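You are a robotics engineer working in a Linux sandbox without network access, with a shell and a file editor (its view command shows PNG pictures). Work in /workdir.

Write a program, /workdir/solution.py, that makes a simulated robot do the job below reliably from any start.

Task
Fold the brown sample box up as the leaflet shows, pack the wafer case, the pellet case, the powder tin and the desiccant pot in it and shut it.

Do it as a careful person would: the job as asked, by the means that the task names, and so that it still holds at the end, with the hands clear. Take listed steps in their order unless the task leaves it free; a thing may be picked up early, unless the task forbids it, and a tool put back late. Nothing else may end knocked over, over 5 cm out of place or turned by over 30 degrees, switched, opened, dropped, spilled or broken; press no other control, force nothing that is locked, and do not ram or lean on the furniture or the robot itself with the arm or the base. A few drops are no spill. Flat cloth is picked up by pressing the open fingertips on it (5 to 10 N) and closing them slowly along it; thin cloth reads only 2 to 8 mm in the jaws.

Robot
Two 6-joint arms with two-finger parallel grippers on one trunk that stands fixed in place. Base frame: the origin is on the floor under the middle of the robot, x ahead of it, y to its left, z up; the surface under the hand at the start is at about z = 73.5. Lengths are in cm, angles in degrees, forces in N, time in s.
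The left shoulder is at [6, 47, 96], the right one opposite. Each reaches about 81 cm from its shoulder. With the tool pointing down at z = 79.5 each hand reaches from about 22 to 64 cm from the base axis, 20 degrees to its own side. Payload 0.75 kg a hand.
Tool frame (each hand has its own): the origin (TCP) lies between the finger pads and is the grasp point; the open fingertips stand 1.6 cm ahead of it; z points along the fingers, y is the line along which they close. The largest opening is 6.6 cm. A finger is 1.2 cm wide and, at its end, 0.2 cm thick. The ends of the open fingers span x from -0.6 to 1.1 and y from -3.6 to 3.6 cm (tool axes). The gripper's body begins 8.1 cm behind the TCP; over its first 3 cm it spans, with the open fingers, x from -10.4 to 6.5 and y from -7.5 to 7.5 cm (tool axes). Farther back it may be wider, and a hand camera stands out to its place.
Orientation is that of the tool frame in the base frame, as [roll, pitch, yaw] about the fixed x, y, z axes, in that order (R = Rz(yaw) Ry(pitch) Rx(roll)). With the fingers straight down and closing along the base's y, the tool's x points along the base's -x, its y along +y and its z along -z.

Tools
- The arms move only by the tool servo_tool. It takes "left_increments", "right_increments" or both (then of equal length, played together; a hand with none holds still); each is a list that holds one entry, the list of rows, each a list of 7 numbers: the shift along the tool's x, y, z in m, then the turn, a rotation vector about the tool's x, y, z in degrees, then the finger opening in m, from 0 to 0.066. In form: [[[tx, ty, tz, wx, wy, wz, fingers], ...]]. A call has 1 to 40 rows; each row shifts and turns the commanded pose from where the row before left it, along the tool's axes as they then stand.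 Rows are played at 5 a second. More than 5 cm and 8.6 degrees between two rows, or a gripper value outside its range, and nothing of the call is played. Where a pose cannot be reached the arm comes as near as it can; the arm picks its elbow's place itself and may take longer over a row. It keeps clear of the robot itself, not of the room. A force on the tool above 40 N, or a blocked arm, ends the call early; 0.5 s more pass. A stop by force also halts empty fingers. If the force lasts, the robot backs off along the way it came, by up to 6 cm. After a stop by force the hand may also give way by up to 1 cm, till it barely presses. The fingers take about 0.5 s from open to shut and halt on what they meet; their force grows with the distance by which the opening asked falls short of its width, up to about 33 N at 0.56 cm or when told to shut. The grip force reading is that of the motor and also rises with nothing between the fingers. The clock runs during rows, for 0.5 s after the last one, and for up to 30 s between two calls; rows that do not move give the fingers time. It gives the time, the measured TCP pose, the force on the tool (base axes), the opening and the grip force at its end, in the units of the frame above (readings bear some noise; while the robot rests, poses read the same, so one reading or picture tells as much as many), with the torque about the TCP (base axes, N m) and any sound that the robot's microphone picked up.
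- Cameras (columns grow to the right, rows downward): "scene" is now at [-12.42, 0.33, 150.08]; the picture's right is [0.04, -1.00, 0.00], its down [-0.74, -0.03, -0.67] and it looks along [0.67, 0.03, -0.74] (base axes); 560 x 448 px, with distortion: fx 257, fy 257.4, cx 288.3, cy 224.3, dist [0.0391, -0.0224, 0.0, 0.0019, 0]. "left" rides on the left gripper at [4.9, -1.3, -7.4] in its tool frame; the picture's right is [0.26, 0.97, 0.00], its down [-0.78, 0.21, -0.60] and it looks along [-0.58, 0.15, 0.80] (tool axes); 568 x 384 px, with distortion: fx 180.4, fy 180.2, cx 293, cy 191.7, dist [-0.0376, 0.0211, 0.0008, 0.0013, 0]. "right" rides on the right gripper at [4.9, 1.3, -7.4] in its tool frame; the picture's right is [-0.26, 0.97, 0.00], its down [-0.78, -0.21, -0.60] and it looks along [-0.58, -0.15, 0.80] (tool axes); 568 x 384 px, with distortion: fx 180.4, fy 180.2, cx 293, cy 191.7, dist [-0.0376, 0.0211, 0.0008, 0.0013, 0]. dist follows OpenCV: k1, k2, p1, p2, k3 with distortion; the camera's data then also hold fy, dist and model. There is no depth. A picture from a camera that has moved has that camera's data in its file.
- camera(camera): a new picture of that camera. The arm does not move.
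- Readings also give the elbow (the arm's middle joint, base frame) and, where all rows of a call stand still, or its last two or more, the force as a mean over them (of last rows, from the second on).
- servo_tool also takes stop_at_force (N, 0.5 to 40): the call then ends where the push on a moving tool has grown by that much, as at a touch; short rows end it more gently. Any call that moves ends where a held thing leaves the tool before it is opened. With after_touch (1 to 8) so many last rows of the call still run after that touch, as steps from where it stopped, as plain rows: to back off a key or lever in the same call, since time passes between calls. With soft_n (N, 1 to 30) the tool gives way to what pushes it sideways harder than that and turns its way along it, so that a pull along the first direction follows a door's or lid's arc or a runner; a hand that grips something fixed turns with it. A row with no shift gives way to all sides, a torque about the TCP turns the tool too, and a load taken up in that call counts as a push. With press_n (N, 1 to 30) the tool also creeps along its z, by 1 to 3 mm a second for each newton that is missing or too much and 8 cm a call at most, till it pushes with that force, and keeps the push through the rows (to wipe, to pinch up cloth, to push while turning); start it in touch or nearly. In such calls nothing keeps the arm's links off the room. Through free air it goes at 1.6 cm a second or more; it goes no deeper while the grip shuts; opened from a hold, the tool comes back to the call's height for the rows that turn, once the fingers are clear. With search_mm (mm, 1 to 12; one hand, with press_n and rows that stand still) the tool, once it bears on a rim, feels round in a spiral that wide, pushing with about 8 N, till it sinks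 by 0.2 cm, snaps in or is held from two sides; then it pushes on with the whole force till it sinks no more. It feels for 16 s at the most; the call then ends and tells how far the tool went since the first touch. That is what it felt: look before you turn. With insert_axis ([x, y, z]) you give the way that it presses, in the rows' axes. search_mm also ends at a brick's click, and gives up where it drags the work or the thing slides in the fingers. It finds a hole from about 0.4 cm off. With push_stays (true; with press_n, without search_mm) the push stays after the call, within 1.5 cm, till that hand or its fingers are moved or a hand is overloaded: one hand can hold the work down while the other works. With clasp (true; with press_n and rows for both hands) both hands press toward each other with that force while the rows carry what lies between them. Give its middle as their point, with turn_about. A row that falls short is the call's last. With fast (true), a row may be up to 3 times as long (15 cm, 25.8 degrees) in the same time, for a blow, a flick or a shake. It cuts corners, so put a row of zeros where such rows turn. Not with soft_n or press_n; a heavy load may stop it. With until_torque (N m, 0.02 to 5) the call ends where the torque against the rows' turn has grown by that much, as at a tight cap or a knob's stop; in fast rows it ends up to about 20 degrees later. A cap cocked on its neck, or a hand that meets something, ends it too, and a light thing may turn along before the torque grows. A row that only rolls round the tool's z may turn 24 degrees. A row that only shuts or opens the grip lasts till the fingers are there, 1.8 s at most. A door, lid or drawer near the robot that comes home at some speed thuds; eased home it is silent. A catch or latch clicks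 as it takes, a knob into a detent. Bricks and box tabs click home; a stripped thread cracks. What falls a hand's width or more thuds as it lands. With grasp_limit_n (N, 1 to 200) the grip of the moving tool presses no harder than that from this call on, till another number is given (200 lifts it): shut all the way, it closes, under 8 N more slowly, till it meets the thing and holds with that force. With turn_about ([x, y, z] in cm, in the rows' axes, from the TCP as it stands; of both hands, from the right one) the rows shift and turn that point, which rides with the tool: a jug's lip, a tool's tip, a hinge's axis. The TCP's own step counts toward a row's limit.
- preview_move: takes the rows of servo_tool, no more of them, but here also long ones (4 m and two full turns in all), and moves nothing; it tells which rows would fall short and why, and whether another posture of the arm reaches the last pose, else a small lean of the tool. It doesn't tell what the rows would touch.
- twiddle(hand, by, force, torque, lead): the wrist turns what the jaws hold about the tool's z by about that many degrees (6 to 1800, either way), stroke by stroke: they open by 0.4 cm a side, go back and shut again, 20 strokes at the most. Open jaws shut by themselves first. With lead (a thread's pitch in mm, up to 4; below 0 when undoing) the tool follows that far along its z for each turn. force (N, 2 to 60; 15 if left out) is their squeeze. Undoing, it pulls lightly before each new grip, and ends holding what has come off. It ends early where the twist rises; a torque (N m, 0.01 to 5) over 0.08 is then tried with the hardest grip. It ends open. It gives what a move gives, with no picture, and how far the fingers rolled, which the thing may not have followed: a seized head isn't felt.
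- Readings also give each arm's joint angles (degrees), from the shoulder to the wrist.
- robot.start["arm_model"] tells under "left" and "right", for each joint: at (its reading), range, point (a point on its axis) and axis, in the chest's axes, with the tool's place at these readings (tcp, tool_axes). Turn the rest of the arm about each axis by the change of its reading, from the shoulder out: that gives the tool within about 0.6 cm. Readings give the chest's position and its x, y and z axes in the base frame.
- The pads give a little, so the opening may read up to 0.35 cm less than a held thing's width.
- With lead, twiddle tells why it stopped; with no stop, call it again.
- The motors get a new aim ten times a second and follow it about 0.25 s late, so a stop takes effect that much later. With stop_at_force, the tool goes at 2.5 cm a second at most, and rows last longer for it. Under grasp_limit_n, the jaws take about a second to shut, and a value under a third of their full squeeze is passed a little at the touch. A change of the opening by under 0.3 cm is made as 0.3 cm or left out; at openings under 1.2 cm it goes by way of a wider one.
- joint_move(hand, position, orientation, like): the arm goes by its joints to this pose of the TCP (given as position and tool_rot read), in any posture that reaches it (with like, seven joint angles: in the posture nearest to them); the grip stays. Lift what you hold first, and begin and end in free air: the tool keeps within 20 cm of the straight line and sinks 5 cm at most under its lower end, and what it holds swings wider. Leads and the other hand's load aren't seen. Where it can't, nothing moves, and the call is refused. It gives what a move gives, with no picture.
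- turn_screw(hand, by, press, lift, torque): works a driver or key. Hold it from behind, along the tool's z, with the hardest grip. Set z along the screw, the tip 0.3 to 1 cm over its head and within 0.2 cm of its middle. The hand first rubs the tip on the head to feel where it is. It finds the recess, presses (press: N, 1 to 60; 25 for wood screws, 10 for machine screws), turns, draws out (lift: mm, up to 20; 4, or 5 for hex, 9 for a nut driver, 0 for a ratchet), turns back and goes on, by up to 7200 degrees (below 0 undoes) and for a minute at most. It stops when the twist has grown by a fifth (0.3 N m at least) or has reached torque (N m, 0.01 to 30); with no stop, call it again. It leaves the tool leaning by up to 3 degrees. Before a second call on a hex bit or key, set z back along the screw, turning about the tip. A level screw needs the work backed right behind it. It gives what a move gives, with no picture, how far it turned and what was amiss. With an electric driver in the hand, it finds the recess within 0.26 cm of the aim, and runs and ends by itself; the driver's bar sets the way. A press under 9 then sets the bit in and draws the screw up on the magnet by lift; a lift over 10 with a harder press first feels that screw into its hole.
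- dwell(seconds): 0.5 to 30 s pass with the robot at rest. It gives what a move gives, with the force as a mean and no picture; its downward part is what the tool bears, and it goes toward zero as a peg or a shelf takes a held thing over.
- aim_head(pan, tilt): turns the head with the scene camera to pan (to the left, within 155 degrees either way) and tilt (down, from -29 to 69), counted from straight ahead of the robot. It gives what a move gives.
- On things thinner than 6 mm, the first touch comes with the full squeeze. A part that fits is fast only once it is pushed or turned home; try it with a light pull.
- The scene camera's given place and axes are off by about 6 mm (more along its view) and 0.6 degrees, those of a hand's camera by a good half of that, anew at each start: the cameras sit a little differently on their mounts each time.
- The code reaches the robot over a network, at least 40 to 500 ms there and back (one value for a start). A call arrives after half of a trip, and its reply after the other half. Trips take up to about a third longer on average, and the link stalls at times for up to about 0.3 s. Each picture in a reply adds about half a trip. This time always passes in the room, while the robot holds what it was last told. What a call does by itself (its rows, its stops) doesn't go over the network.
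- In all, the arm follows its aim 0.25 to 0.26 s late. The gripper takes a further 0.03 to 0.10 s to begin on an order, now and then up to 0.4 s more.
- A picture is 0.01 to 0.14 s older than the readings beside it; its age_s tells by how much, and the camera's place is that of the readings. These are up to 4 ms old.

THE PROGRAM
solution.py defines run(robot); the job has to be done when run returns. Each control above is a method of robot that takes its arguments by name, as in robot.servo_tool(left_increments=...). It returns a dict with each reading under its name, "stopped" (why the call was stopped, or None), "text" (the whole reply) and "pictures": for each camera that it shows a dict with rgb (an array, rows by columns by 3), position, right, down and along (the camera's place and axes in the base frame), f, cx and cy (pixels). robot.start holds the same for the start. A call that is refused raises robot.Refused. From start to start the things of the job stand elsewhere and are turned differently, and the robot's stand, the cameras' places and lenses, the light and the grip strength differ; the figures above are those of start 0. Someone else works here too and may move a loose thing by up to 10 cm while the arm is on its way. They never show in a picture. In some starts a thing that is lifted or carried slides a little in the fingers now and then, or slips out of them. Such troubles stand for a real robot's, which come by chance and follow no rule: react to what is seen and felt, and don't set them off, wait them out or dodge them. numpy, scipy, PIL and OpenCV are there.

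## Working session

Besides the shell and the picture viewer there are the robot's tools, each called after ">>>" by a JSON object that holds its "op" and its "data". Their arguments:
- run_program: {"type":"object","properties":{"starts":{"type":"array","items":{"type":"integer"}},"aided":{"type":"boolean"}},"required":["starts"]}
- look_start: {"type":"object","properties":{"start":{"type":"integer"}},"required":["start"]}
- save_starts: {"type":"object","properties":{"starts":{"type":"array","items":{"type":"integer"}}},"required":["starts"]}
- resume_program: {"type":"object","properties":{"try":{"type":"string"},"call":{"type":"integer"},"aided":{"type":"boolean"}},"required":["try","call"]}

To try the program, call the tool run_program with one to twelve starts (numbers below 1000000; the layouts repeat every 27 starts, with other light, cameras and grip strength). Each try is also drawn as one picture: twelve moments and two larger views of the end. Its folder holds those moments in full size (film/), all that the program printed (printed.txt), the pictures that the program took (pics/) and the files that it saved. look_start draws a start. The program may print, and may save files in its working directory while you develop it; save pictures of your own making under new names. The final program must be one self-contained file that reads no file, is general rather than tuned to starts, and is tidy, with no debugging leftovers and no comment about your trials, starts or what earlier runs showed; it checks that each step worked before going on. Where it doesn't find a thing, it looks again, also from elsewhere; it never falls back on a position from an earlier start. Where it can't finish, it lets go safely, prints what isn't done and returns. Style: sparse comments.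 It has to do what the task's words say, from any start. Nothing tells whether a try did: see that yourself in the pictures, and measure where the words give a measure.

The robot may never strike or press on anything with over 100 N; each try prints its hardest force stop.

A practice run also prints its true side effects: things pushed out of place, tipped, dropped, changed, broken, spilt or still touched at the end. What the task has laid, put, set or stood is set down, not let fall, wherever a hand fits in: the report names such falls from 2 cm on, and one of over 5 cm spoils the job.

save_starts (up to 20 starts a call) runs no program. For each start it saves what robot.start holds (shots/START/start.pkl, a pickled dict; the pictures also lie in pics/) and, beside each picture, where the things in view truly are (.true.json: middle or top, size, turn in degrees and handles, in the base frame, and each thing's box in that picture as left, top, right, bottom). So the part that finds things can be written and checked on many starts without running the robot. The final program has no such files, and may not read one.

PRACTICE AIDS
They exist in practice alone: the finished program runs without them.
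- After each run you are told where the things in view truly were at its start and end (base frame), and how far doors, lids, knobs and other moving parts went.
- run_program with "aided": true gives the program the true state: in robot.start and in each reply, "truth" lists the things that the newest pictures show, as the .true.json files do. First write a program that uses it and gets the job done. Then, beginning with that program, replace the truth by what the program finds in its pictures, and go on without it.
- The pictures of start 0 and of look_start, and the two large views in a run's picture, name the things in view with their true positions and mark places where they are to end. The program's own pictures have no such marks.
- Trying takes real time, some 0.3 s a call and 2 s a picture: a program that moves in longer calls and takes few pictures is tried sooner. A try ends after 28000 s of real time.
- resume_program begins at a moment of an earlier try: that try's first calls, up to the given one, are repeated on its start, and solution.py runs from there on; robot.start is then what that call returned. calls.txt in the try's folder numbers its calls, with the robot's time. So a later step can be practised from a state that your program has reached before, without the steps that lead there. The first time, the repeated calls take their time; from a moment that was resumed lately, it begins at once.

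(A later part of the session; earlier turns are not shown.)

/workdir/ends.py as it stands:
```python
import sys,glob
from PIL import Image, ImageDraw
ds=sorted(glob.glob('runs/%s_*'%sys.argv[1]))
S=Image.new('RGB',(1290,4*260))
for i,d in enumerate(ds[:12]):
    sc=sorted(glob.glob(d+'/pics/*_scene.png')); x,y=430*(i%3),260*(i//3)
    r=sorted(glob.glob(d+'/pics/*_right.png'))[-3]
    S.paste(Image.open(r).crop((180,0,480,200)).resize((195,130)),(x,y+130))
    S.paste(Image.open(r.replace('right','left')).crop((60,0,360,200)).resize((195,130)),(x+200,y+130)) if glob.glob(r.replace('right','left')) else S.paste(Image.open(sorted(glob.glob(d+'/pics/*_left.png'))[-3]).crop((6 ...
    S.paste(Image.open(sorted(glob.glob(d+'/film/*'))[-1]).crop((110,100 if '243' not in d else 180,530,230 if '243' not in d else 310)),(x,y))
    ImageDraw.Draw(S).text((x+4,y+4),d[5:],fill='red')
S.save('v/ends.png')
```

>>> {"op": "run_program", "data": {"starts": [271,273,274,276,278,279,281,283,285,286,288,290]}}

```text
start 271: the program ran to its end; ended at 924 s after 446 calls; force stops 0; side effects: none; picture: runs/080_start271/film.png
truly, at the start (base frame, cm): brown sample box middle [46.7, 19.8, 73.6], turned -1.0 degrees; wafer case middle [31.0, 33.3, 74.4], turned -71.0 degrees; brown sample box inside top [46.7, 20.0, 73.8], turned -1.0 degrees; pellet case middle [34.4, 54.0, 74.4], turned 169.0 degrees; powder tin middle [48.7, -22.9, 74.5], turned -118.0 degrees; desiccant pot middle [34.0, 2.4, 74.5], turned 149.0 degrees; brown sample box left front ear middle [36.1, 9.7, 73.6], turned to -0.0 degrees (shut 90.0, open 0.0); brown sample box inner wall middle [46.5, 4.3, 73.6], turned to 0.0 degrees (shut 90.0, open 0.0); brown sample box wall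 top middle [46.6, 7.0, 73.6], turned to -0.0 degrees (shut 90.0, open 0.0); brown sample box left lid wing middle [37.5, 39.8, 73.6], turned to 0.0 degrees (shut 90.0, open 0.0); brown sample box front wall middle [46.6, 9.7, 73.6], turned to -0.0 degrees (shut 90.0, open 0.0); brown sample box left back ear middle [36.3, 29.9, 73.6], turned to 0.0 degrees (shut 90.0, open 0.0); brown sample box lid middle [47.0, 39.4, 73.6], turned to 0.0 degrees (shut 90.0, open 0.0); brown sample box back wall middle [46.9, 29.9, 73.6], turned to -0.0 degrees (shut 90.0, open 0.0); brown sample box left side middle [36.2, 19.9, 73.6], turned to -0.0 degrees (shut 90.0, open 0.0); brown sample box lid flap middle [47.1, 48.5, 73.6], turned to 0.0 degrees (shut 90.0, open 0.0)
truly, at the end (base frame, cm): brown sample box middle [42.6, -5.3, 73.6], turned -1.0 degrees; brown sample box inside top [42.6, -5.1, 73.8], turned -1.0 degrees; brown sample box wall top middle [42.4, -12.7, 78.4], turned to 91.9 degrees (shut 90.0, open 0.0); brown sample box front wall middle [42.4, -13.0, 76.1], turned to 89.4 degrees (shut 90.0, open 0.0); brown sample box inner wall middle [42.5, -12.3, 76.1], turned to 87.4 degrees (shut 90.0, open 0.0)
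truly, parts that move: brown sample box left front ear turns from 90 (shut) to 0 (open) degrees: -0 at the start, -33.9 to 156.1 on the way, 90 at the end; brown sample box inner wall turns from 90 (shut) to 0 (open) degrees: 0 at the start, 0 to 110 on the way, 87.4 at the end; brown sample box wall top turns from 90 (shut) to 0 (open) degrees: -0 at the start, -0.3 to 91.9 on the way, 91.9 at the end; brown sample box left lid wing turns from 90 (shut) to 0 (open) degrees: 0 at the start, 0 to 172 on the way, 90.1 at the end; brown sample box front wall turns from 90 (shut) to 0 (open) degrees: -0 at the start, -0.2 to 90.7 on the way, 89.4 at the end; brown sample box left back ear turns from 90 (shut) to 0 (open) degrees: 0 at the start, -33.9 to 168.4 on the way, 89.5 at the end; brown sample box lid turns from 90 (shut) to 0 (open) degrees: 0 at the start, -0.3 to 95.2 on the way, 95.1 at the end; brown sample box back wall turns from 90 (shut) to 0 (open) degrees: -0 at the start, -0.2 to 90.5 on the way, 87.5 at the end
The box is folded, packed and shut.

start 273: the program ran to its end; ended at 850 s after 454 calls; force stops 0; side effects: none; picture: runs/080_start273/film.png
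truly, at the start (base frame, cm): brown sample box middle [44.9, 9.5, 73.6], turned 2.0 degrees; wafer case middle [62.6, 41.2, 74.4], turned -32.0 degrees; brown sample box inside top [44.9, 9.6, 73.8], turned 2.0 degrees; pellet case middle [57.0, 48.4, 74.4], turned 18.0 degrees; powder tin middle [54.2, -13.6, 74.5], turned -155.0 degrees; desiccant pot middle [39.0, -28.5, 74.5], turned -160.0 degrees; brown sample box left front ear middle [34.7, -1.2, 73.6], turned to -0.0 degrees (shut 90.0, open 0.0); brown sample box inner wall middle [45.5, -6.0, 73.6], turned to 0.0 degrees (shut 90.0, open 0.0); brown sample box wall top middle [45.4, -3.3, 73.6], turned to -0.0 degrees (shut 90.0, open 0.0); brown sample box left back ear middle [34.0, 19.1, 73.6], turned to 0.0 degrees (shut 90.0, open 0.0); brown sample box front wall middle [45.3, -0.6, 73.6], turned to -0.0 degrees (shut 90.0, open 0.0); brown sample box left lid wing middle [34.6, 29.0, 73.6], turned to 0.0 degrees (shut 90.0, open 0.0); brown sample box back wall middle [44.5, 19.5, 73.6], turned to -0.0 degrees (shut 90.0, open 0.0); brown sample box lid middle [44.2, 29.1, 73.6], turned to 0.0 degrees (shut 90.0, open 0.0); brown sample box left side middle [34.3, 9.1, 73.6], turned to -0.0 degrees (shut 90.0, open 0.0); brown sample box lid flap middle [43.8, 38.2, 73.6], turned to 0.0 degrees (shut 90.0, open 0.0)
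truly, at the end (base frame, cm): brown sample box middle [42.8, -4.8, 73.6], turned 0.0 degrees; brown sample box inside top [42.8, -4.6, 73.8], turned 0.0 degrees; brown sample box wall top middle [42.8, -12.1, 78.5], turned to 90.6 degrees (shut 90.0, open 0.0); relief valve middle [63.0, 66.5, 75.5], turned 180.0 degrees; brown sample box front wall middle [42.9, -12.4, 76.1], turned to 89.4 degrees (shut 90.0, open 0.0); column lid middle [56.1, 74.5, 74.5], turned 180.0 degrees; brown sample box inner wall middle [42.8, -11.7, 76.1], turned to 88.6 degrees (shut 90.0, open 0.0); brown sample box lid flap middle [42.8, -11.3, 76.4], turned to 86.6 degrees (shut 90.0, open 0.0)
truly, parts that move: brown sample box left front ear turns from 90 (shut) to 0 (open) degrees: -0 at the start, -31.7 to 154.2 on the way, 90 at the end; brown sample box inner wall turns from 90 (shut) to 0 (open) degrees: 0 at the start, 0 to 109.7 on the way, 88.6 at the end; brown sample box wall top turns from 90 (shut) to 0 (open) degrees: -0 at the start, -0 to 90.6 on the way, 90.6 at the end; brown sample box left back ear turns from 90 (shut) to 0 (open) degrees: 0 at the start, -31.7 to 166.2 on the way, 89.4 at the end; brown sample box front wall turns from 90 (shut) to 0 (open) degrees: -0 at the start, -0.2 to 91.1 on the way, 89.4 at the end; brown sample box left lid wing turns from 90 (shut) to 0 (open) degrees: 0 at the start, 0 to 172 on the way, 89.7 at the end; brown sample box back wall turns from 90 (shut) to 0 (open) degrees: -0 at the start, -0.2 to 90.5 on the way, 87.4 at the end; brown sample box lid turns from 90 (shut) to 0 (open) degrees: 0 at the start, -0.1 to 93 on the way, 93 at the end
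The box is folded, packed and shut.

start 274: the program ran to its end; ended at 741 s after 392 calls; force stops 0; side effects: none; picture: runs/080_start274/film.png
truly, at the start (base frame, cm): brown sample box middle [44.4, 3.2, 73.6], turned 31.0 degrees; wafer case middle [62.8, 38.1, 74.4], turned 130.0 degrees; brown sample box inside top [44.4, 3.3, 73.8], turned 31.0 degrees; pellet case middle [52.8, 53.3, 74.4], turned 126.0 degrees; powder tin middle [49.0, -32.5, 74.5], turned 89.0 degrees; desiccant pot middle [42.7, -25.6, 74.5], turned 63.0 degrees; brown sample box lid middle [34.4, 20.0, 73.6], turned to -0.0 degrees (shut 90.0, open 0.0); brown sample box right lid wing middle [42.4, 25.2, 73.6], turned to 0.0 degrees (shut 90.0, open 0.0); brown sample box lid flap middle [29.7, 27.8, 73.6], turned to 0.0 degrees (shut 90.0, open 0.0); brown sample box back wall middle [39.3, 11.8, 73.6], turned to -0.0 degrees (shut 90.0, open 0.0); brown sample box left lid wing middle [26.0, 15.4, 73.6], turned to 0.0 degrees (shut 90.0, open 0.0); brown sample box left side middle [35.4, -2.3, 73.6], turned to 0.0 degrees (shut 90.0, open 0.0); brown sample box right back ear middle [48.3, 17.2, 73.6], turned to 0.0 degrees (shut 90.0, open 0.0); brown sample box left back ear middle [30.2, 6.3, 73.6], turned to 0.0 degrees (shut 90.0, open 0.0); brown sample box left front ear middle [40.7, -11.0, 73.6], turned to -0.0 degrees (shut 90.0, open 0.0); brown sample box front wall middle [49.6, -5.5, 73.6], turned to -0.0 degrees (shut 90.0, open 0.0)
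truly, at the end (base frame, cm): brown sample box middle [42.3, -5.6, 73.6], turned 0.0 degrees; brown sample box wall top middle [42.3, -12.9, 78.4], turned to 91.4 degrees (shut 90.0, open 0.0); brown sample box front wall middle [42.3, -13.3, 76.1], turned to 89.4 degrees (shut 90.0, open 0.0); brown sample box inner wall middle [42.3, -12.6, 76.1], turned to 89.1 degrees (shut 90.0, open 0.0); brown sample box lid flap middle [42.3, -12.1, 76.1], turned to 84.3 degrees (shut 90.0, open 0.0); relief valve middle [63.0, 66.5, 75.5], turned -180.0 degrees; column lid middle [56.1, 74.5, 74.5], turned -180.0 degrees
truly, parts that move: brown sample box lid turns from 90 (shut) to 0 (open) degrees: -0 at the start, -0.2 to 94 on the way, 94 at the end; brown sample box right lid wing turns from 90 (shut) to 0 (open) degrees: 0 at the start, 0 to 172 on the way, 89.7 at the end; brown sample box lid flap turns from 90 (shut) to 0 (open) degrees: 0 at the start, 0 to 115.2 on the way, 84.3 at the end; brown sample box back wall turns from 90 (shut) to 0 (open) degrees: -0 at the start, -0.1 to 90.5 on the way, 87.4 at the end; brown sample box left lid wing turns from 90 (shut) to 0 (open) degrees: 0 at the start, 0 to 172 on the way, 89.2 at the end; brown sample box left side turns from 90 (shut) to 0 (open) degrees: 0 at the start, 0 to 148 on the way, 89.5 at the end; brown sample box right back ear turns from 90 (shut) to 0 (open) degrees: 0 at the start, -23 to 159.9 on the way, 89.4 at the end; brown sample box left back ear turns from 90 (shut) to 0 (open) degrees: 0 at the start, -28.5 to 167.5 on the way, 89.4 at the end
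The box is folded, packed and shut.

start 276: the program ran to its end; ended at 815 s after 418 calls; force stops 0; side effects: none; picture: runs/080_start276/film.png
truly, at the start (base frame, cm): brown sample box middle [41.0, -0.4, 73.6], turned -25.0 degrees; wafer case middle [32.9, 23.8, 74.4], turned 43.0 degrees; brown sample box inside top [41.0, -0.2, 73.8], turned -25.0 degrees; pellet case middle [38.6, 34.0, 74.4], turned -35.0 degrees; powder tin middle [32.7, -25.9, 74.5], turned 91.0 degrees; desiccant pot middle [55.1, -28.7, 74.5], turned -151.0 degrees; brown sample box inner wall middle [34.5, -14.5, 73.6], turned to 0.0 degrees (shut 90.0, open 0.0); brown sample box wall top middle [35.6, -12.0, 73.6], turned to -0.0 degrees (shut 90.0, open 0.0); brown sample box front wall middle [36.7, -9.5, 73.6], turned to -0.0 degrees (shut 90.0, open 0.0); brown sample box right front ear middle [46.3, -14.1, 73.6], turned to -0.0 degrees (shut 90.0, open 0.0); brown sample box left back ear middle [35.5, 13.1, 73.6], turned to 0.0 degrees (shut 90.0, open 0.0); brown sample box left side middle [31.4, 4.0, 73.6], turned to -0.0 degrees (shut 90.0, open 0.0); brown sample box left front ear middle [27.1, -5.3, 73.6], turned to -0.0 degrees (shut 90.0, open 0.0); brown sample box right side middle [50.6, -4.8, 73.6], turned to -0.0 degrees (shut 90.0, open 0.0); brown sample box left lid wing middle [40.6, 21.7, 73.6], turned to 0.0 degrees (shut 90.0, open 0.0); brown sample box back wall middle [45.2, 8.8, 73.6], turned to -0.0 degrees (shut 90.0, open 0.0)
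truly, at the end (base frame, cm): brown sample box middle [42.5, -4.7, 73.6], turned 0.0 degrees; brown sample box inside top [42.5, -4.5, 73.8], turned 0.0 degrees; column lid middle [56.1, 69.5, 74.5], turned 180.0 degrees; relief valve middle [63.0, 61.5, 75.5], turned 180.0 degrees; brown sample box wall top middle [42.5, -12.0, 78.5], turned to 90.1 degrees (shut 90.0, open 0.0); brown sample box front wall middle [42.5, -12.4, 76.1], turned to 89.4 degrees (shut 90.0, open 0.0); brown sample box inner wall middle [42.5, -11.7, 76.1], turned to 89.5 degrees (shut 90.0, open 0.0); brown sample box lid flap middle [42.5, -11.2, 76.4], turned to 86.2 degrees (shut 90.0, open 0.0)
truly, parts that move: brown sample box inner wall turns from 90 (shut) to 0 (open) degrees: 0 at the start, 0 to 111.7 on the way, 89.5 at the end; brown sample box wall top turns from 90 (shut) to 0 (open) degrees: -0 at the start, -0 to 90.1 on the way, 90.1 at the end; brown sample box front wall turns from 90 (shut) to 0 (open) degrees: -0 at the start, -0.2 to 90.8 on the way, 89.4 at the end; brown sample box right front ear turns from 90 (shut) to 0 (open) degrees: -0 at the start, -24 to 153.9 on the way, 89.6 at the end; brown sample box left back ear turns from 90 (shut) to 0 (open) degrees: 0 at the start, -29.9 to 170.1 on the way, 89.4 at the end; brown sample box left side turns from 90 (shut) to 0 (open) degrees: -0 at the start, -0 to 148.4 on the way, 90.1 at the end; brown sample box left front ear turns from 90 (shut) to 0 (open) degrees: -0 at the start, -30 to 153.3 on the way, 90 at the end; brown sample box right side turns from 90 (shut) to 0 (open) degrees: -0 at the start, -0 to 146 on the way, 89.3 at the end
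The box is folded, packed and shut.

start 278: the program ran to its end; ended at 761 s after 393 calls; force stops 0; side effects: none; picture: runs/080_start278/film.png
truly, at the start (base frame, cm): brown sample box middle [47.3, -5.3, 73.6], turned 19.0 degrees; wafer case middle [41.0, 32.7, 74.4], turned -100.0 degrees; brown sample box inside top [47.2, -5.1, 73.8], turned 19.0 degrees; pellet case middle [60.1, 23.1, 74.4], turned -85.0 degrees; powder tin middle [66.5, -29.8, 74.5], turned -101.0 degrees; desiccant pot middle [57.3, -26.7, 74.5], turned 106.0 degrees; brown sample box lid middle [40.7, 13.2, 73.6], turned to 0.0 degrees (shut 90.0, open 0.0); brown sample box left lid wing middle [31.6, 10.4, 73.6], turned to 0.0 degrees (shut 90.0, open 0.0); brown sample box lid flap middle [37.7, 21.8, 73.6], turned to 0.0 degrees (shut 90.0, open 0.0); brown sample box back wall middle [43.9, 4.2, 73.6], turned to -0.0 degrees (shut 90.0, open 0.0); brown sample box right lid wing middle [49.6, 16.7, 73.6], turned to 0.0 degrees (shut 90.0, open 0.0); brown sample box left back ear middle [34.0, 0.7, 73.6], turned to 0.0 degrees (shut 90.0, open 0.0); brown sample box right back ear middle [53.9, 7.7, 73.6], turned to 0.0 degrees (shut 90.0, open 0.0); brown sample box left side middle [37.3, -8.8, 73.6], turned to -0.0 degrees (shut 90.0, open 0.0); brown sample box right side middle [57.2, -1.7, 73.6], turned to -0.0 degrees (shut 90.0, open 0.0); brown sample box left front ear middle [40.7, -18.4, 73.6], turned to -0.0 degrees (shut 90.0, open 0.0)
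truly, at the end (base frame, cm): brown sample box middle [42.0, -5.2, 73.6], turned 0.0 degrees; brown sample box inside top [42.0, -5.0, 73.8], turned 0.0 degrees; column lid middle [56.1, 59.5, 74.5], turned 180.0 degrees; relief valve middle [63.0, 51.5, 75.5], turned 180.0 degrees; brown sample box wall top middle [42.0, -12.6, 78.4], turned to 91.8 degrees (shut 90.0, open 0.0); brass nut middle [59.0, 67.0, 74.3], turned 180.0 degrees; brown sample box front wall middle [42.0, -12.9, 76.1], turned to 89.4 degrees (shut 90.0, open 0.0); column lid middle [64.3, 59.5, 74.5], turned 180.0 degrees; brown sample box inner wall middle [42.0, -12.2, 76.1], turned to 87.4 degrees (shut 90.0, open 0.0)
truly, parts that move: brown sample box lid turns from 90 (shut) to 0 (open) degrees: 0 at the start, -0.2 to 95.2 on the way, 95.1 at the end; brown sample box left lid wing turns from 90 (shut) to 0 (open) degrees: 0 at the start, 0 to 172 on the way, 89.5 at the end; brown sample box lid flap turns from 90 (shut) to 0 (open) degrees: 0 at the start, 0 to 113.7 on the way, 84.5 at the end; brown sample box back wall turns from 90 (shut) to 0 (open) degrees: -0 at the start, -0.2 to 90.5 on the way, 87.5 at the end; brown sample box right lid wing turns from 90 (shut) to 0 (open) degrees: 0 at the start, 0 to 172 on the way, 89.9 at the end; brown sample box left back ear turns from 90 (shut) to 0 (open) degrees: 0 at the start, -40.7 to 170.6 on the way, 89.4 at the end; brown sample box right back ear turns from 90 (shut) to 0 (open) degrees: 0 at the start, -22.9 to 160.9 on the way, 89.4 at the end; brown sample box left side turns from 90 (shut) to 0 (open) degrees: -0 at the start, -0 to 151.1 on the way, 89.7 at the end
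The box is folded, packed and shut.

start 279: the program ran to its end; ended at 974 s after 509 calls; force stops 0; side effects: none; picture: runs/080_start279/film.png
truly, at the start (base frame, cm): brown sample box middle [44.6, 5.6, 73.6], turned 26.0 degrees; wafer case middle [53.9, 34.7, 74.4], turned 31.0 degrees; brown sample box inside top [44.6, 5.8, 73.8], turned 26.0 degrees; pellet case middle [52.8, 45.8, 74.4], turned 144.0 degrees; powder tin middle [36.1, -23.9, 74.5], turned 118.0 degrees; desiccant pot middle [33.2, -17.1, 74.5], turned 176.0 degrees; brown sample box left front ear middle [39.6, -8.2, 73.6], turned to -0.0 degrees (shut 90.0, open 0.0); brown sample box left side middle [35.1, 1.0, 73.6], turned to 0.0 degrees (shut 90.0, open 0.0); brown sample box front wall middle [49.0, -3.5, 73.6], turned to -0.0 degrees (shut 90.0, open 0.0); brown sample box wall top middle [50.2, -5.9, 73.6], turned to -0.0 degrees (shut 90.0, open 0.0); brown sample box inner wall middle [51.4, -8.3, 73.6], turned to 0.0 degrees (shut 90.0, open 0.0); brown sample box left back ear middle [30.8, 10.0, 73.6], turned to 0.0 degrees (shut 90.0, open 0.0); brown sample box lid middle [36.0, 23.2, 73.6], turned to -0.0 degrees (shut 90.0, open 0.0); brown sample box left lid wing middle [27.3, 19.3, 73.6], turned to 0.0 degrees (shut 90.0, open 0.0); brown sample box lid flap middle [32.1, 31.4, 73.6], turned to 0.0 degrees (shut 90.0, open 0.0); brown sample box back wall middle [40.2, 14.7, 73.6], turned to -0.0 degrees (shut 90.0, open 0.0)
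truly, at the end (base frame, cm): brown sample box middle [43.2, -5.0, 73.6], turned 1.0 degrees; brown sample box inside top [43.2, -4.8, 73.8], turned 1.0 degrees; brown sample box wall top middle [43.2, -12.3, 78.5], turned to 90.5 degrees (shut 90.0, open 0.0); brown sample box front wall middle [43.2, -12.7, 76.1], turned to 89.4 degrees (shut 90.0, open 0.0); brown sample box inner wall middle [43.2, -12.0, 76.1], turned to 89.2 degrees (shut 90.0, open 0.0); relief valve middle [63.0, 66.5, 75.5], turned 180.0 degrees; brown sample box lid flap middle [43.2, -11.5, 76.3], turned to 85.8 degrees (shut 90.0, open 0.0); column lid middle [56.1, 74.5, 74.5], turned 180.0 degrees
truly, parts that move: brown sample box left front ear turns from 90 (shut) to 0 (open) degrees: -0 at the start, -28.6 to 151.8 on the way, 90 at the end; brown sample box left side turns from 90 (shut) to 0 (open) degrees: 0 at the start, 0 to 148.1 on the way, 89.4 at the end; brown sample box front wall turns from 90 (shut) to 0 (open) degrees: -0 at the start, -0.2 to 90.7 on the way, 89.4 at the end; brown sample box wall top turns from 90 (shut) to 0 (open) degrees: -0 at the start, -0 to 90.5 on the way, 90.5 at the end; brown sample box inner wall turns from 90 (shut) to 0 (open) degrees: 0 at the start, 0 to 107.5 on the way, 89.2 at the end; brown sample box left back ear turns from 90 (shut) to 0 (open) degrees: 0 at the start, -28.6 to 166.6 on the way, 89.4 at the end; brown sample box lid turns from 90 (shut) to 0 (open) degrees: -0 at the start, -0.2 to 93.2 on the way, 93.2 at the end; brown sample box left lid wing turns from 90 (shut) to 0 (open) degrees: 0 at the start, 0 to 172 on the way, 89.6 at the end
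The box is folded, packed and shut.

start 281: the program ran to its end; ended at 837 s after 455 calls; force stops 0; side effects: none; picture: runs/080_start281/film.png
truly, at the start (base frame, cm): brown sample box middle [45.1, -9.3, 73.6], turned -2.0 degrees; wafer case middle [35.2, 41.3, 74.4], turned 36.0 degrees; brown sample box inside top [45.1, -9.1, 73.8], turned -2.0 degrees; pellet case middle [49.4, 34.8, 74.4], turned 140.0 degrees; powder tin middle [42.1, -32.2, 74.5], turned 43.0 degrees; desiccant pot middle [63.4, -41.9, 74.5], turned -135.0 degrees; brown sample box left front ear middle [34.2, -19.2, 73.6], turned to -0.0 degrees (shut 90.0, open 0.0); brown sample box wall top middle [44.7, -22.1, 73.6], turned to -0.0 degrees (shut 90.0, open 0.0); brown sample box front wall middle [44.8, -19.4, 73.6], turned to -0.0 degrees (shut 90.0, open 0.0); brown sample box inner wall middle [44.6, -24.8, 73.6], turned to 0.0 degrees (shut 90.0, open 0.0); brown sample box left side middle [34.5, -9.0, 73.6], turned to -0.0 degrees (shut 90.0, open 0.0); brown sample box left lid wing middle [36.1, 10.9, 73.6], turned to 0.0 degrees (shut 90.0, open 0.0); brown sample box right front ear middle [55.3, -19.8, 73.6], turned to -0.0 degrees (shut 90.0, open 0.0); brown sample box left back ear middle [34.8, 1.0, 73.6], turned to 0.0 degrees (shut 90.0, open 0.0); brown sample box lid middle [45.6, 10.3, 73.6], turned to 0.0 degrees (shut 90.0, open 0.0); brown sample box right side middle [55.6, -9.6, 73.6], turned to -0.0 degrees (shut 90.0, open 0.0)
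truly, at the end (base frame, cm): brown sample box middle [42.9, -4.8, 73.6], turned 0.0 degrees; brown sample box inside top [42.9, -4.6, 73.8], turned 0.0 degrees; column lid middle [56.1, 59.5, 74.5], turned 180.0 degrees; relief valve middle [63.0, 51.5, 75.5], turned 180.0 degrees; brown sample box wall top middle [42.9, -12.2, 78.4], turned to 91.7 degrees (shut 90.0, open 0.0); brass nut middle [59.0, 67.0, 74.3], turned 180.0 degrees; column lid middle [64.3, 59.5, 74.5], turned 180.0 degrees; brown sample box front wall middle [42.9, -12.5, 76.1], turned to 89.5 degrees (shut 90.0, open 0.0); brown sample box inner wall middle [42.9, -11.8, 76.1], turned to 88.8 degrees (shut 90.0, open 0.0); brown sample box lid flap middle [42.9, -11.4, 76.1], turned to 84.2 degrees (shut 90.0, open 0.0)
truly, parts that move: brown sample box left front ear turns from 90 (shut) to 0 (open) degrees: -0 at the start, -29.2 to 155 on the way, 90 at the end; brown sample box wall top turns from 90 (shut) to 0 (open) degrees: -0 at the start, -0 to 91.7 on the way, 91.7 at the end; brown sample box front wall turns from 90 (shut) to 0 (open) degrees: -0 at the start, -0.2 to 90.9 on the way, 89.5 at the end; brown sample box inner wall turns from 90 (shut) to 0 (open) degrees: 0 at the start, 0 to 110.8 on the way, 88.8 at the end; brown sample box left side turns from 90 (shut) to 0 (open) degrees: -0 at the start, -0 to 148.2 on the way, 89.5 at the end; brown sample box left lid wing turns from 90 (shut) to 0 (open) degrees: 0 at the start, 0 to 172 on the way, 89.2 at the end; brown sample box right front ear turns from 90 (shut) to 0 (open) degrees: -0 at the start, -20.4 to 155.5 on the way, 89.6 at the end; brown sample box left back ear turns from 90 (shut) to 0 (open)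 degrees: 0 at the start, -29.2 to 171 on the way, 89.4 at the end
The box is folded, packed and shut.

start 283: the program ran to its end; ended at 860 s after 431 calls; force stops 0; side effects: none; picture: runs/080_start283/film.png
truly, at the start (base frame, cm): brown sample box middle [46.6, -7.5, 73.6], turned -7.0 degrees; wafer case middle [46.3, 40.3, 74.4], turned 0.0 degrees; brown sample box inside top [46.6, -7.4, 73.8], turned -7.0 degrees; pellet case middle [43.0, 28.5, 74.4], turned -108.0 degrees; powder tin middle [54.2, -33.8, 74.5], turned -36.0 degrees; desiccant pot middle [36.8, -27.8, 74.5], turned -119.0 degrees; brown sample box left lid wing middle [39.6, 13.4, 73.6], turned to 0.0 degrees (shut 90.0, open 0.0); brown sample box lid middle [49.0, 12.0, 73.6], turned to 0.0 degrees (shut 90.0, open 0.0); brown sample box left front ear middle [34.9, -16.4, 73.6], turned to -0.0 degrees (shut 90.0, open 0.0); brown sample box left back ear middle [37.4, 3.7, 73.6], turned to 0.0 degrees (shut 90.0, open 0.0); brown sample box lid flap middle [50.1, 21.0, 73.6], turned to 0.0 degrees (shut 90.0, open 0.0); brown sample box wall top middle [45.0, -20.2, 73.6], turned to -0.0 degrees (shut 90.0, open 0.0); brown sample box inner wall middle [44.7, -22.9, 73.6], turned to 0.0 degrees (shut 90.0, open 0.0); brown sample box front wall middle [45.4, -17.5, 73.6], turned to -0.0 degrees (shut 90.0, open 0.0); brown sample box back wall middle [47.8, 2.5, 73.6], turned to -0.0 degrees (shut 90.0, open 0.0); brown sample box left side middle [36.1, -6.2, 73.6], turned to -0.0 degrees (shut 90.0, open 0.0)
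truly, at the end (base frame, cm): brown sample box middle [43.0, -5.3, 73.6], turned 0.0 degrees; brown sample box inside top [43.0, -5.1, 73.8], turned 0.0 degrees; column lid middle [56.1, 59.5, 74.5], turned 180.0 degrees; relief valve middle [63.0, 51.5, 75.5], turned 180.0 degrees; brass nut middle [59.0, 67.0, 74.3], turned 180.0 degrees; brown sample box wall top middle [43.0, -12.7, 78.5], turned to 89.1 degrees (shut 90.0, open 0.0); column lid middle [64.3, 59.5, 74.5], turned 180.0 degrees; brown sample box front wall middle [43.0, -13.0, 76.1], turned to 89.4 degrees (shut 90.0, open 0.0); brown sample box inner wall middle [43.0, -12.3, 76.1], turned to 90.0 degrees (shut 90.0, open 0.0); pressure gauge middle [71.0, 51.5, 75.3], turned 180.0 degrees
truly, parts that move: brown sample box left lid wing turns from 90 (shut) to 0 (open) degrees: 0 at the start, 0 to 172 on the way, 89.3 at the end; brown sample box lid turns from 90 (shut) to 0 (open) degrees: 0 at the start, -0.2 to 95.2 on the way, 95.1 at the end; brown sample box left front ear turns from 90 (shut) to 0 (open) degrees: -0 at the start, -28.9 to 153.9 on the way, 90 at the end; brown sample box left back ear turns from 90 (shut) to 0 (open) degrees: 0 at the start, -28.9 to 166.7 on the way, 89.5 at the end; brown sample box lid flap turns from 90 (shut) to 0 (open) degrees: 0 at the start, 0 to 104.2 on the way, 84.5 at the end; brown sample box wall top turns from 90 (shut) to 0 (open) degrees: -0 at the start, -0 to 90.3 on the way, 89.1 at the end; brown sample box inner wall turns from 90 (shut) to 0 (open) degrees: 0 at the start, 0 to 110.7 on the way, 90 at the end; brown sample box front wall turns from 90 (shut) to 0 (open) degrees: -0 at the start, -0.2 to 90.9 on the way, 89.4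 at the end
The box is folded, packed and shut.

start 285: the program ran to its end; ended at 820 s after 401 calls; force stops 0; side effects: none; picture: runs/080_start285/film.png
truly, at the start (base frame, cm): brown sample box middle [40.6, 3.1, 73.6], turned 9.0 degrees; wafer case middle [54.0, 37.8, 74.4], turned 139.0 degrees; brown sample box inside top [40.5, 3.2, 73.8], turned 9.0 degrees; pellet case middle [41.7, 45.6, 74.4], turned 145.0 degrees; powder tin middle [70.8, -23.6, 74.5], turned 25.0 degrees; desiccant pot middle [34.7, -21.2, 74.5], turned -125.0 degrees; brown sample box left front ear middle [31.8, -8.7, 73.6], turned to -0.0 degrees (shut 90.0, open 0.0); brown sample box front wall middle [42.2, -6.9, 73.6], turned to -0.0 degrees (shut 90.0, open 0.0); brown sample box wall top middle [42.6, -9.6, 73.6], turned to -0.0 degrees (shut 90.0, open 0.0); brown sample box lid middle [37.4, 22.4, 73.6], turned to 0.0 degrees (shut 90.0, open 0.0); brown sample box inner wall middle [43.1, -12.3, 73.6], turned to 0.0 degrees (shut 90.0, open 0.0); brown sample box left side middle [30.1, 1.4, 73.6], turned to 0.0 degrees (shut 90.0, open 0.0); brown sample box back wall middle [38.9, 13.0, 73.6], turned to -0.0 degrees (shut 90.0, open 0.0); brown sample box left lid wing middle [28.0, 21.2, 73.6], turned to 0.0 degrees (shut 90.0, open 0.0); brown sample box left back ear middle [28.5, 11.3, 73.6], turned to 0.0 degrees (shut 90.0, open 0.0); brown sample box right lid wing middle [46.8, 24.3, 73.6], turned to 0.0 degrees (shut 90.0, open 0.0)
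truly, at the end (base frame, cm): brown sample box middle [42.2, -4.6, 73.6], turned -1.0 degrees; column lid middle [56.1, 69.5, 74.5], turned 180.0 degrees; brown sample box wall top middle [42.1, -12.0, 78.4], turned to 91.8 degrees (shut 90.0, open 0.0); relief valve middle [63.0, 61.5, 75.5], turned 180.0 degrees; brown sample box front wall middle [42.1, -12.3, 76.1], turned to 89.4 degrees (shut 90.0, open 0.0); brown sample box inner wall middle [42.1, -11.6, 76.1], turned to 87.4 degrees (shut 90.0, open 0.0)
truly, parts that move: brown sample box left front ear turns from 90 (shut) to 0 (open) degrees: -0 at the start, -28.9 to 153.1 on the way, 90 at the end; brown sample box front wall turns from 90 (shut) to 0 (open) degrees: -0 at the start, -0.2 to 90.6 on the way, 89.4 at the end; brown sample box wall top turns from 90 (shut) to 0 (open) degrees: -0 at the start, -0 to 92.3 on the way, 91.8 at the end; brown sample box lid turns from 90 (shut) to 0 (open) degrees: 0 at the start, -0.2 to 95.2 on the way, 95.1 at the end; brown sample box inner wall turns from 90 (shut) to 0 (open) degrees: 0 at the start, -1.4 to 107 on the way, 87.4 at the end; brown sample box left side turns from 90 (shut) to 0 (open) degrees: 0 at the start, 0 to 148.1 on the way, 89.7 at the end; brown sample box back wall turns from 90 (shut) to 0 (open) degrees: -0 at the start, -0.2 to 90.5 on the way, 87.5 at the end; brown sample box left lid wing turns from 90 (shut) to 0 (open) degrees: 0 at the start, 0 to 172 on the way, 90.5 at the end
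The box is folded, packed and shut.

start 286: the program ran to its end; ended at 959 s after 424 calls; force stops 0; side effects: none; picture: runs/080_start286/film.png
truly, at the start (base frame, cm): brown sample box middle [46.9, -3.2, 73.6], turned 17.0 degrees; wafer case middle [62.7, 24.5, 74.4], turned 15.0 degrees; brown sample box inside top [46.8, -3.1, 73.8], turned 17.0 degrees; pellet case middle [35.6, 32.6, 74.4], turned -41.0 degrees; powder tin middle [38.5, -30.8, 74.5], turned 94.0 degrees; desiccant pot middle [59.4, -37.9, 74.5], turned -53.0 degrees; brown sample box left lid wing middle [31.9, 13.0, 73.6], turned to 0.0 degrees (shut 90.0, open 0.0); brown sample box left back ear middle [33.8, 3.2, 73.6], turned to 0.0 degrees (shut 90.0, open 0.0); brown sample box lid middle [41.1, 15.5, 73.6], turned to 0.0 degrees (shut 90.0, open 0.0); brown sample box back wall middle [43.9, 6.4, 73.6], turned to -0.0 degrees (shut 90.0, open 0.0); brown sample box lid flap middle [38.4, 24.2, 73.6], turned to 0.0 degrees (shut 90.0, open 0.0); brown sample box left side middle [36.8, -6.4, 73.6], turned to -0.0 degrees (shut 90.0, open 0.0); brown sample box right lid wing middle [50.1, 18.6, 73.6], turned to 0.0 degrees (shut 90.0, open 0.0); brown sample box right back ear middle [54.0, 9.4, 73.6], turned to 0.0 degrees (shut 90.0, open 0.0); brown sample box left front ear middle [39.8, -16.1, 73.6], turned to -0.0 degrees (shut 90.0, open 0.0); brown sample box right side middle [57.0, -0.1, 73.6], turned to -0.0 degrees (shut 90.0, open 0.0)
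truly, at the end (base frame, cm): brown sample box middle [42.2, -5.5, 73.6], turned 1.0 degrees; brown sample box inside top [42.2, -5.4, 73.8], turned 1.0 degrees; column lid middle [56.1, 59.5, 74.5], turned 180.0 degrees; relief valve middle [63.0, 51.5, 75.5], turned 180.0 degrees; brass nut middle [59.0, 67.0, 74.3], turned 180.0 degrees; brown sample box wall top middle [42.3, -12.9, 78.5], turned to 89.8 degrees (shut 90.0, open 0.0); column lid middle [64.3, 59.5, 74.5], turned 180.0 degrees; brown sample box front wall middle [42.3, -13.2, 76.1], turned to 89.4 degrees (shut 90.0, open 0.0); brown sample box inner wall middle [42.3, -12.5, 76.1], turned to 89.3 degrees (shut 90.0, open 0.0); pressure gauge middle [71.0, 51.5, 75.3], turned 180.0 degrees
truly, parts that move: brown sample box left lid wing turns from 90 (shut) to 0 (open) degrees: 0 at the start, 0 to 172 on the way, 90.9 at the end; brown sample box left back ear turns from 90 (shut) to 0 (open) degrees: 0 at the start, -31.7 to 167.9 on the way, 89.5 at the end; brown sample box lid turns from 90 (shut) to 0 (open) degrees: 0 at the start, -0.3 to 95.2 on the way, 95.1 at the end; brown sample box back wall turns from 90 (shut) to 0 (open) degrees: -0 at the start, -0.2 to 90.5 on the way, 87.5 at the end; brown sample box lid flap turns from 90 (shut) to 0 (open) degrees: 0 at the start, 0 to 108.5 on the way, 84.5 at the end; brown sample box left side turns from 90 (shut) to 0 (open) degrees: -0 at the start, -0 to 148.9 on the way, 89.7 at the end; brown sample box right lid wing turns from 90 (shut) to 0 (open) degrees: 0 at the start, 0 to 172 on the way, 91.2 at the end; brown sample box right back ear turns from 90 (shut) to 0 (open) degrees: 0 at the start, -22.9 to 163.6 on the way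, 89.5 at the end
Trying again: stopped in row 5 (right hand): the held thing left the tool; the commanded pose is now the measured one
The box is folded, packed and shut.

start 288: the program ran to its end; ended at 924 s after 429 calls; force stops 0; side effects: none; picture: runs/080_start288/film.png
truly, at the start (base frame, cm): brown sample box middle [40.8, 6.0, 73.6], turned 8.0 degrees; wafer case middle [49.6, 48.5, 74.4], turned -38.0 degrees; brown sample box inside top [40.8, 6.2, 73.8], turned 8.0 degrees; pellet case middle [38.4, 44.4, 74.4], turned 73.0 degrees; powder tin middle [34.6, -20.0, 74.5], turned -169.0 degrees; desiccant pot middle [31.8, -13.3, 74.5], turned -34.0 degrees; brown sample box left front ear middle [31.7, -5.5, 73.6], turned to -0.0 degrees (shut 90.0, open 0.0); brown sample box front wall middle [42.1, -4.0, 73.6], turned to -0.0 degrees (shut 90.0, open 0.0); brown sample box wall top middle [42.5, -6.7, 73.6], turned to -0.0 degrees (shut 90.0, open 0.0); brown sample box inner wall middle [42.9, -9.4, 73.6], turned to 0.0 degrees (shut 90.0, open 0.0); brown sample box left side middle [30.3, 4.6, 73.6], turned to 0.0 degrees (shut 90.0, open 0.0); brown sample box lid flap middle [37.0, 34.5, 73.6], turned to 0.0 degrees (shut 90.0, open 0.0); brown sample box right front ear middle [52.6, -2.8, 73.6], turned to -0.0 degrees (shut 90.0, open 0.0); brown sample box right lid wing middle [47.6, 27.0, 73.6], turned to 0.0 degrees (shut 90.0, open 0.0); brown sample box left back ear middle [29.0, 14.6, 73.6], turned to 0.0 degrees (shut 90.0, open 0.0); brown sample box right side middle [51.3, 7.4, 73.6], turned to -0.0 degrees (shut 90.0, open 0.0)
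truly, at the end (base frame, cm): brown sample box middle [42.4, -5.0, 73.6], turned 1.0 degrees; column lid middle [56.1, 69.5, 74.5], turned 180.0 degrees; relief valve middle [63.0, 61.5, 75.5], turned 180.0 degrees; brown sample box wall top middle [42.5, -12.4, 78.4], turned to 91.6 degrees (shut 90.0, open 0.0); brown sample box front wall middle [42.5, -12.7, 76.1], turned to 89.4 degrees (shut 90.0, open 0.0); brown sample box inner wall middle [42.5, -12.0, 76.1], turned to 87.5 degrees (shut 90.0, open 0.0); brown sample box lid flap middle [42.5, -11.5, 76.4], turned to 86.6 degrees (shut 90.0, open 0.0)
truly, parts that move: brown sample box left front ear turns from 90 (shut) to 0 (open) degrees: -0 at the start, -29.9 to 157.3 on the way, 90 at the end; brown sample box front wall turns from 90 (shut) to 0 (open) degrees: -0 at the start, -0.2 to 91 on the way, 89.4 at the end; brown sample box wall top turns from 90 (shut) to 0 (open) degrees: -0 at the start, -0 to 91.7 on the way, 91.6 at the end; brown sample box inner wall turns from 90 (shut) to 0 (open) degrees: 0 at the start, 0 to 110.1 on the way, 87.5 at the end; brown sample box left side turns from 90 (shut) to 0 (open) degrees: 0 at the start, 0 to 148.4 on the way, 89.5 at the end; brown sample box lid flap turns from 90 (shut) to 0 (open) degrees: 0 at the start, 0 to 108.6 on the way, 86.6 at the end; brown sample box right front ear turns from 90 (shut) to 0 (open) degrees: -0 at the start, -21.5 to 156.4 on the way, 89.6 at the end; brown sample box right lid wing turns from 90 (shut) to 0 (open) degrees: 0 at the start, 0 to 172 on the way, 90.9 at the end
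The box is folded, packed and shut.

start 290: the program ran to its end; ended at 844 s after 410 calls; force stops 0; side effects: none; picture: runs/080_start290/film.png
truly, at the start (base frame, cm): brown sample box middle [43.1, 2.6, 73.6], turned 11.0 degrees; wafer case middle [60.3, 48.7, 74.4], turned -110.0 degrees; brown sample box inside top [43.1, 2.8, 73.8], turned 11.0 degrees; pellet case middle [35.7, 38.7, 74.4], turned -85.0 degrees; powder tin middle [50.2, -32.6, 74.5], turned 85.0 degrees; desiccant pot middle [57.5, -20.0, 74.5], turned 102.0 degrees; brown sample box left front ear middle [34.6, -9.4, 73.6], turned to -0.0 degrees (shut 90.0, open 0.0); brown sample box left side middle [32.7, 0.7, 73.6], turned to -0.0 degrees (shut 90.0, open 0.0); brown sample box front wall middle [44.9, -7.3, 73.6], turned to -0.0 degrees (shut 90.0, open 0.0); brown sample box left back ear middle [30.9, 10.5, 73.6], turned to 0.0 degrees (shut 90.0, open 0.0); brown sample box wall top middle [45.4, -10.0, 73.6], turned to -0.0 degrees (shut 90.0, open 0.0); brown sample box inner wall middle [45.9, -12.6, 73.6], turned to 0.0 degrees (shut 90.0, open 0.0); brown sample box back wall middle [41.2, 12.5, 73.6], turned to -0.0 degrees (shut 90.0, open 0.0); brown sample box left lid wing middle [30.1, 20.5, 73.6], turned to 0.0 degrees (shut 90.0, open 0.0); brown sample box right front ear middle [55.3, -5.5, 73.6], turned to -0.0 degrees (shut 90.0, open 0.0); brown sample box right side middle [53.5, 4.6, 73.6], turned to -0.0 degrees (shut 90.0, open 0.0)
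truly, at the end (base frame, cm): brown sample box middle [42.3, -5.2, 73.6], turned 0.0 degrees; brown sample box inside top [42.3, -5.1, 73.8], turned 0.0 degrees; column lid middle [56.1, 69.5, 74.5], turned 180.0 degrees; relief valve middle [63.0, 61.5, 75.5], turned 180.0 degrees; brown sample box wall top middle [42.3, -12.6, 78.4], turned to 92.0 degrees (shut 90.0, open 0.0); brown sample box front wall middle [42.3, -12.9, 76.1], turned to 89.5 degrees (shut 90.0, open 0.0); brown sample box inner wall middle [42.3, -12.3, 76.1], turned to 88.3 degrees (shut 90.0, open 0.0)
truly, parts that move: brown sample box left front ear turns from 90 (shut) to 0 (open) degrees: -0 at the start, -34.2 to 160.2 on the way, 90 at the end; brown sample box left side turns from 90 (shut) to 0 (open) degrees: -0 at the start, -0 to 149.5 on the way, 89.7 at the end; brown sample box front wall turns from 90 (shut) to 0 (open) degrees: -0 at the start, -0.2 to 91.1 on the way, 89.5 at the end; brown sample box left back ear turns from 90 (shut) to 0 (open) degrees: 0 at the start, -34.2 to 169.3 on the way, 89.5 at the end; brown sample box wall top turns from 90 (shut) to 0 (open) degrees: -0 at the start, -0 to 92.2 on the way, 92 at the end; brown sample box inner wall turns from 90 (shut) to 0 (open) degrees: 0 at the start, 0 to 109.8 on the way, 88.3 at the end; brown sample box back wall turns from 90 (shut) to 0 (open) degrees: -0 at the start, -0.1 to 90.5 on the way, 87.5 at the end; brown sample box left lid wing turns from 90 (shut) to 0 (open) degrees: 0 at the start, 0 to 172 on the way, 90.2 at the end
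The box is folded, packed and shut.
```

```bash
cd /workdir && cmp solution.py final_v5.py && echo same && python3 ends.py 080 && ls -la v/ends.png && ls runs | grep 080
```

```text
same
-rw-r--r-- 1 agent agent 1735275 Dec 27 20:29 v/ends.png
080_start271
080_start273
080_start274
080_start276
080_start278
080_start279
080_start281
080_start283
080_start285
080_start286
080_start288
080_start290
```

View /workdir/v/ends.png

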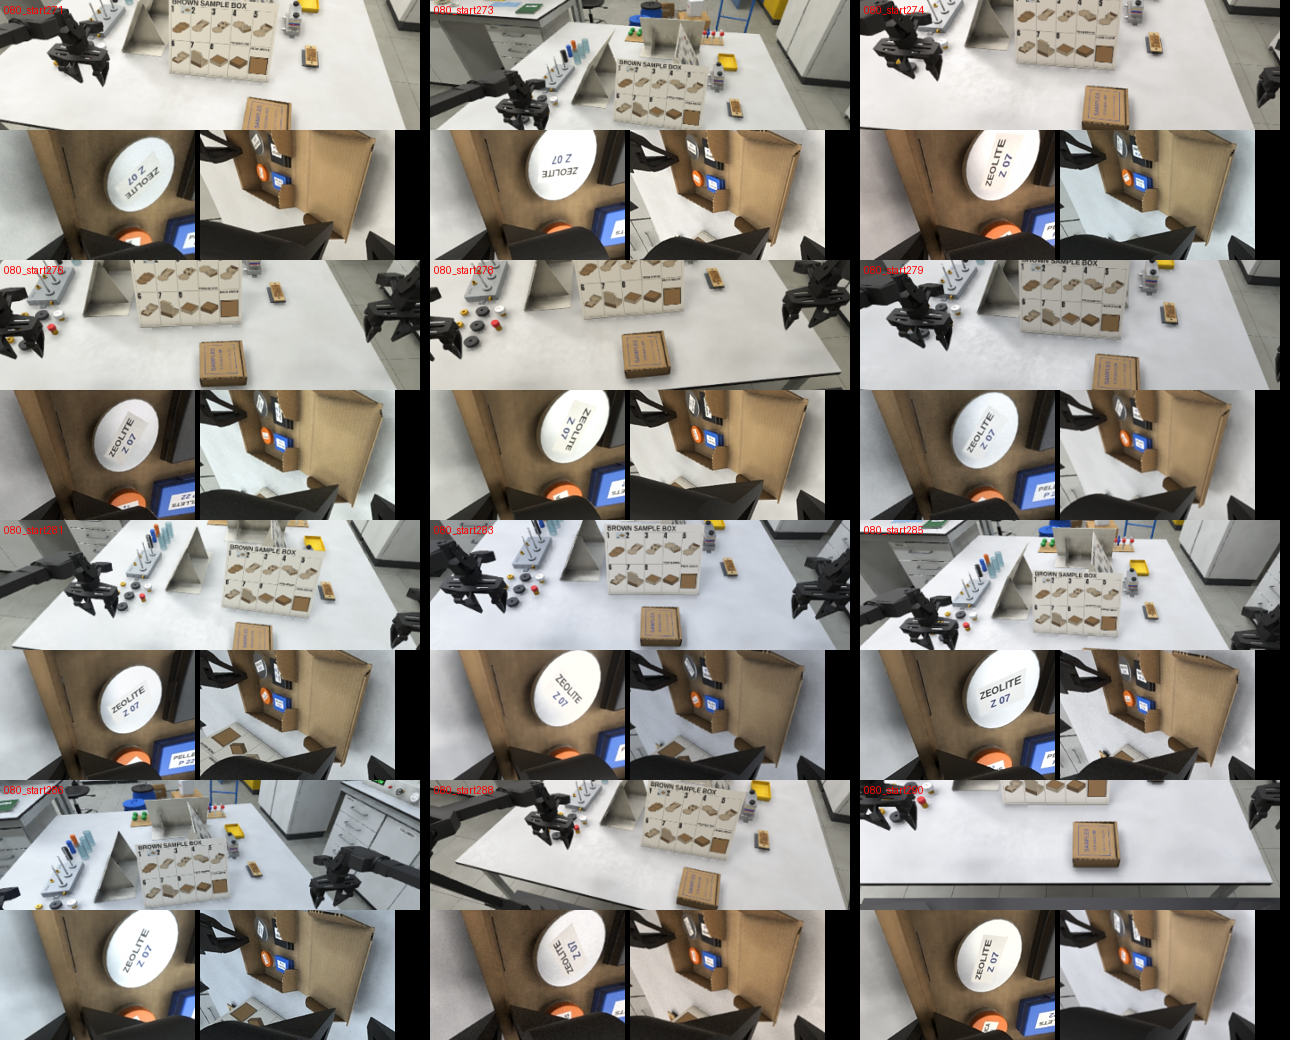

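```bash
cd /workdir && for d in runs/080_*; do echo "== $d"; cat $d/printed.txt | tail -8; done; ls runs/080_start286; wc solution.py; grep -n "open(\|np.load\|pickle\|imwrite\|truth" solution.py; grep -n "#" solution.py | head -80
```

```text
== runs/080_start271
The box is folded, packed and shut.
== runs/080_start273
The box is folded, packed and shut.
== runs/080_start274
The box is folded, packed and shut.
== runs/080_start276
The box is folded, packed and shut.
== runs/080_start278
The box is folded, packed and shut.
== runs/080_start279
The box is folded, packed and shut.
== runs/080_start281
The box is folded, packed and shut.
== runs/080_start283
The box is folded, packed and shut.
== runs/080_start285
The box is folded, packed and shut.
== runs/080_start286
Trying again: stopped in row 5 (right hand): the held thing left the tool; the commanded pose is now the measured one
The box is folded, packed and shut.
== runs/080_start288
The box is folded, packed and shut.
== runs/080_start290
The box is folded, packed and shut.
calls.txt
film
film.png
pics
printed.txt
solution.py
 1550 10219 79549 solution.py
77:# ---------------------------------------------------------------- arms
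81:STIFFNESS = np.array([1.35, 5.5, 5.5, 1.15, 2.5, 0.2])      # N m per degree
85:TRUNK = 25.      # an upright hand has to stay ahead of this
295:# ---------------------------------------------------------------- the box
398:# ---------------------------------------------------------------- seeing the box
634:        for states in doubts[:1]:      # a flap that leans towards the cameras looks much like one that leans away
668:# ---------------------------------------------------------------- seeing the things to pack
670:# Length, width (none if round), height, and the top's lightness, redness and greenness with their leeway.
727:# ---------------------------------------------------------------- at the table
729:# For the calibration: how far the camera swings outward, the hand tilts back and outward, and its height.
890:# ---------------------------------------------------------------- folding
922:        # The outer fingertip has to skim the table, to meet an edge that is so thin.
1122:        if arm.opening > 2.8:      # the inner wall may be stuck on the ears, and only a squeeze takes it past them
1296:# ---------------------------------------------------------------- packing
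1498:# ---------------------------------------------------------------- the job
```

```bash
cd /workdir && ls runs/080_start286/film && python3 - <<'E'
from PIL import Image, ImageDraw
import glob
ims=[]
for s in (271,273,279,281,285,286):
    f=sorted(glob.glob(f'runs/080_start{s}/film/*'))
    print(s,f[-3:])
    im=Image.open(f[-1]).convert('RGB')
    im=im.resize((600,int(600*im.height/im.width)))
    ImageDraw.Draw(im).text((4,4),str(s),fill=(255,0,0))
    ims.append(im)
h=max(i.height for i in ims)
out=Image.new('RGB',(1800,2*h))
for k,i in enumerate(ims): out.paste(i,((k%3)*600,(k//3)*h))
out.save('v/ends_full.png')
E
grep -n -i "left the tool\|thud" runs/080_*/calls.txt | head
```

```text
00_0s.png
01_69s.png
02_111s.png
03_189s.png
04_316s.png
05_443s.png
06_505s.png
07_593s.png
08_732s.png
09_847s.png
10_896s.png
11_959s.png
271 ['runs/080_start271/film/09_821s.png', 'runs/080_start271/film/10_865s.png', 'runs/080_start271/film/11_924s.png']
273 ['runs/080_start273/film/09_735s.png', 'runs/080_start273/film/10_796s.png', 'runs/080_start273/film/11_850s.png']
279 ['runs/080_start279/film/09_857s.png', 'runs/080_start279/film/10_920s.png', 'runs/080_start279/film/11_974s.png']
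281 ['runs/080_start281/film/09_721s.png', 'runs/080_start281/film/10_784s.png', 'runs/080_start281/film/11_837s.png']
285 ['runs/080_start285/film/09_615s.png', 'runs/080_start285/film/10_763s.png', 'runs/080_start285/film/11_820s.png']
286 ['runs/080_start286/film/09_847s.png', 'runs/080_start286/film/10_896s.png', 'runs/080_start286/film/11_959s.png']
```

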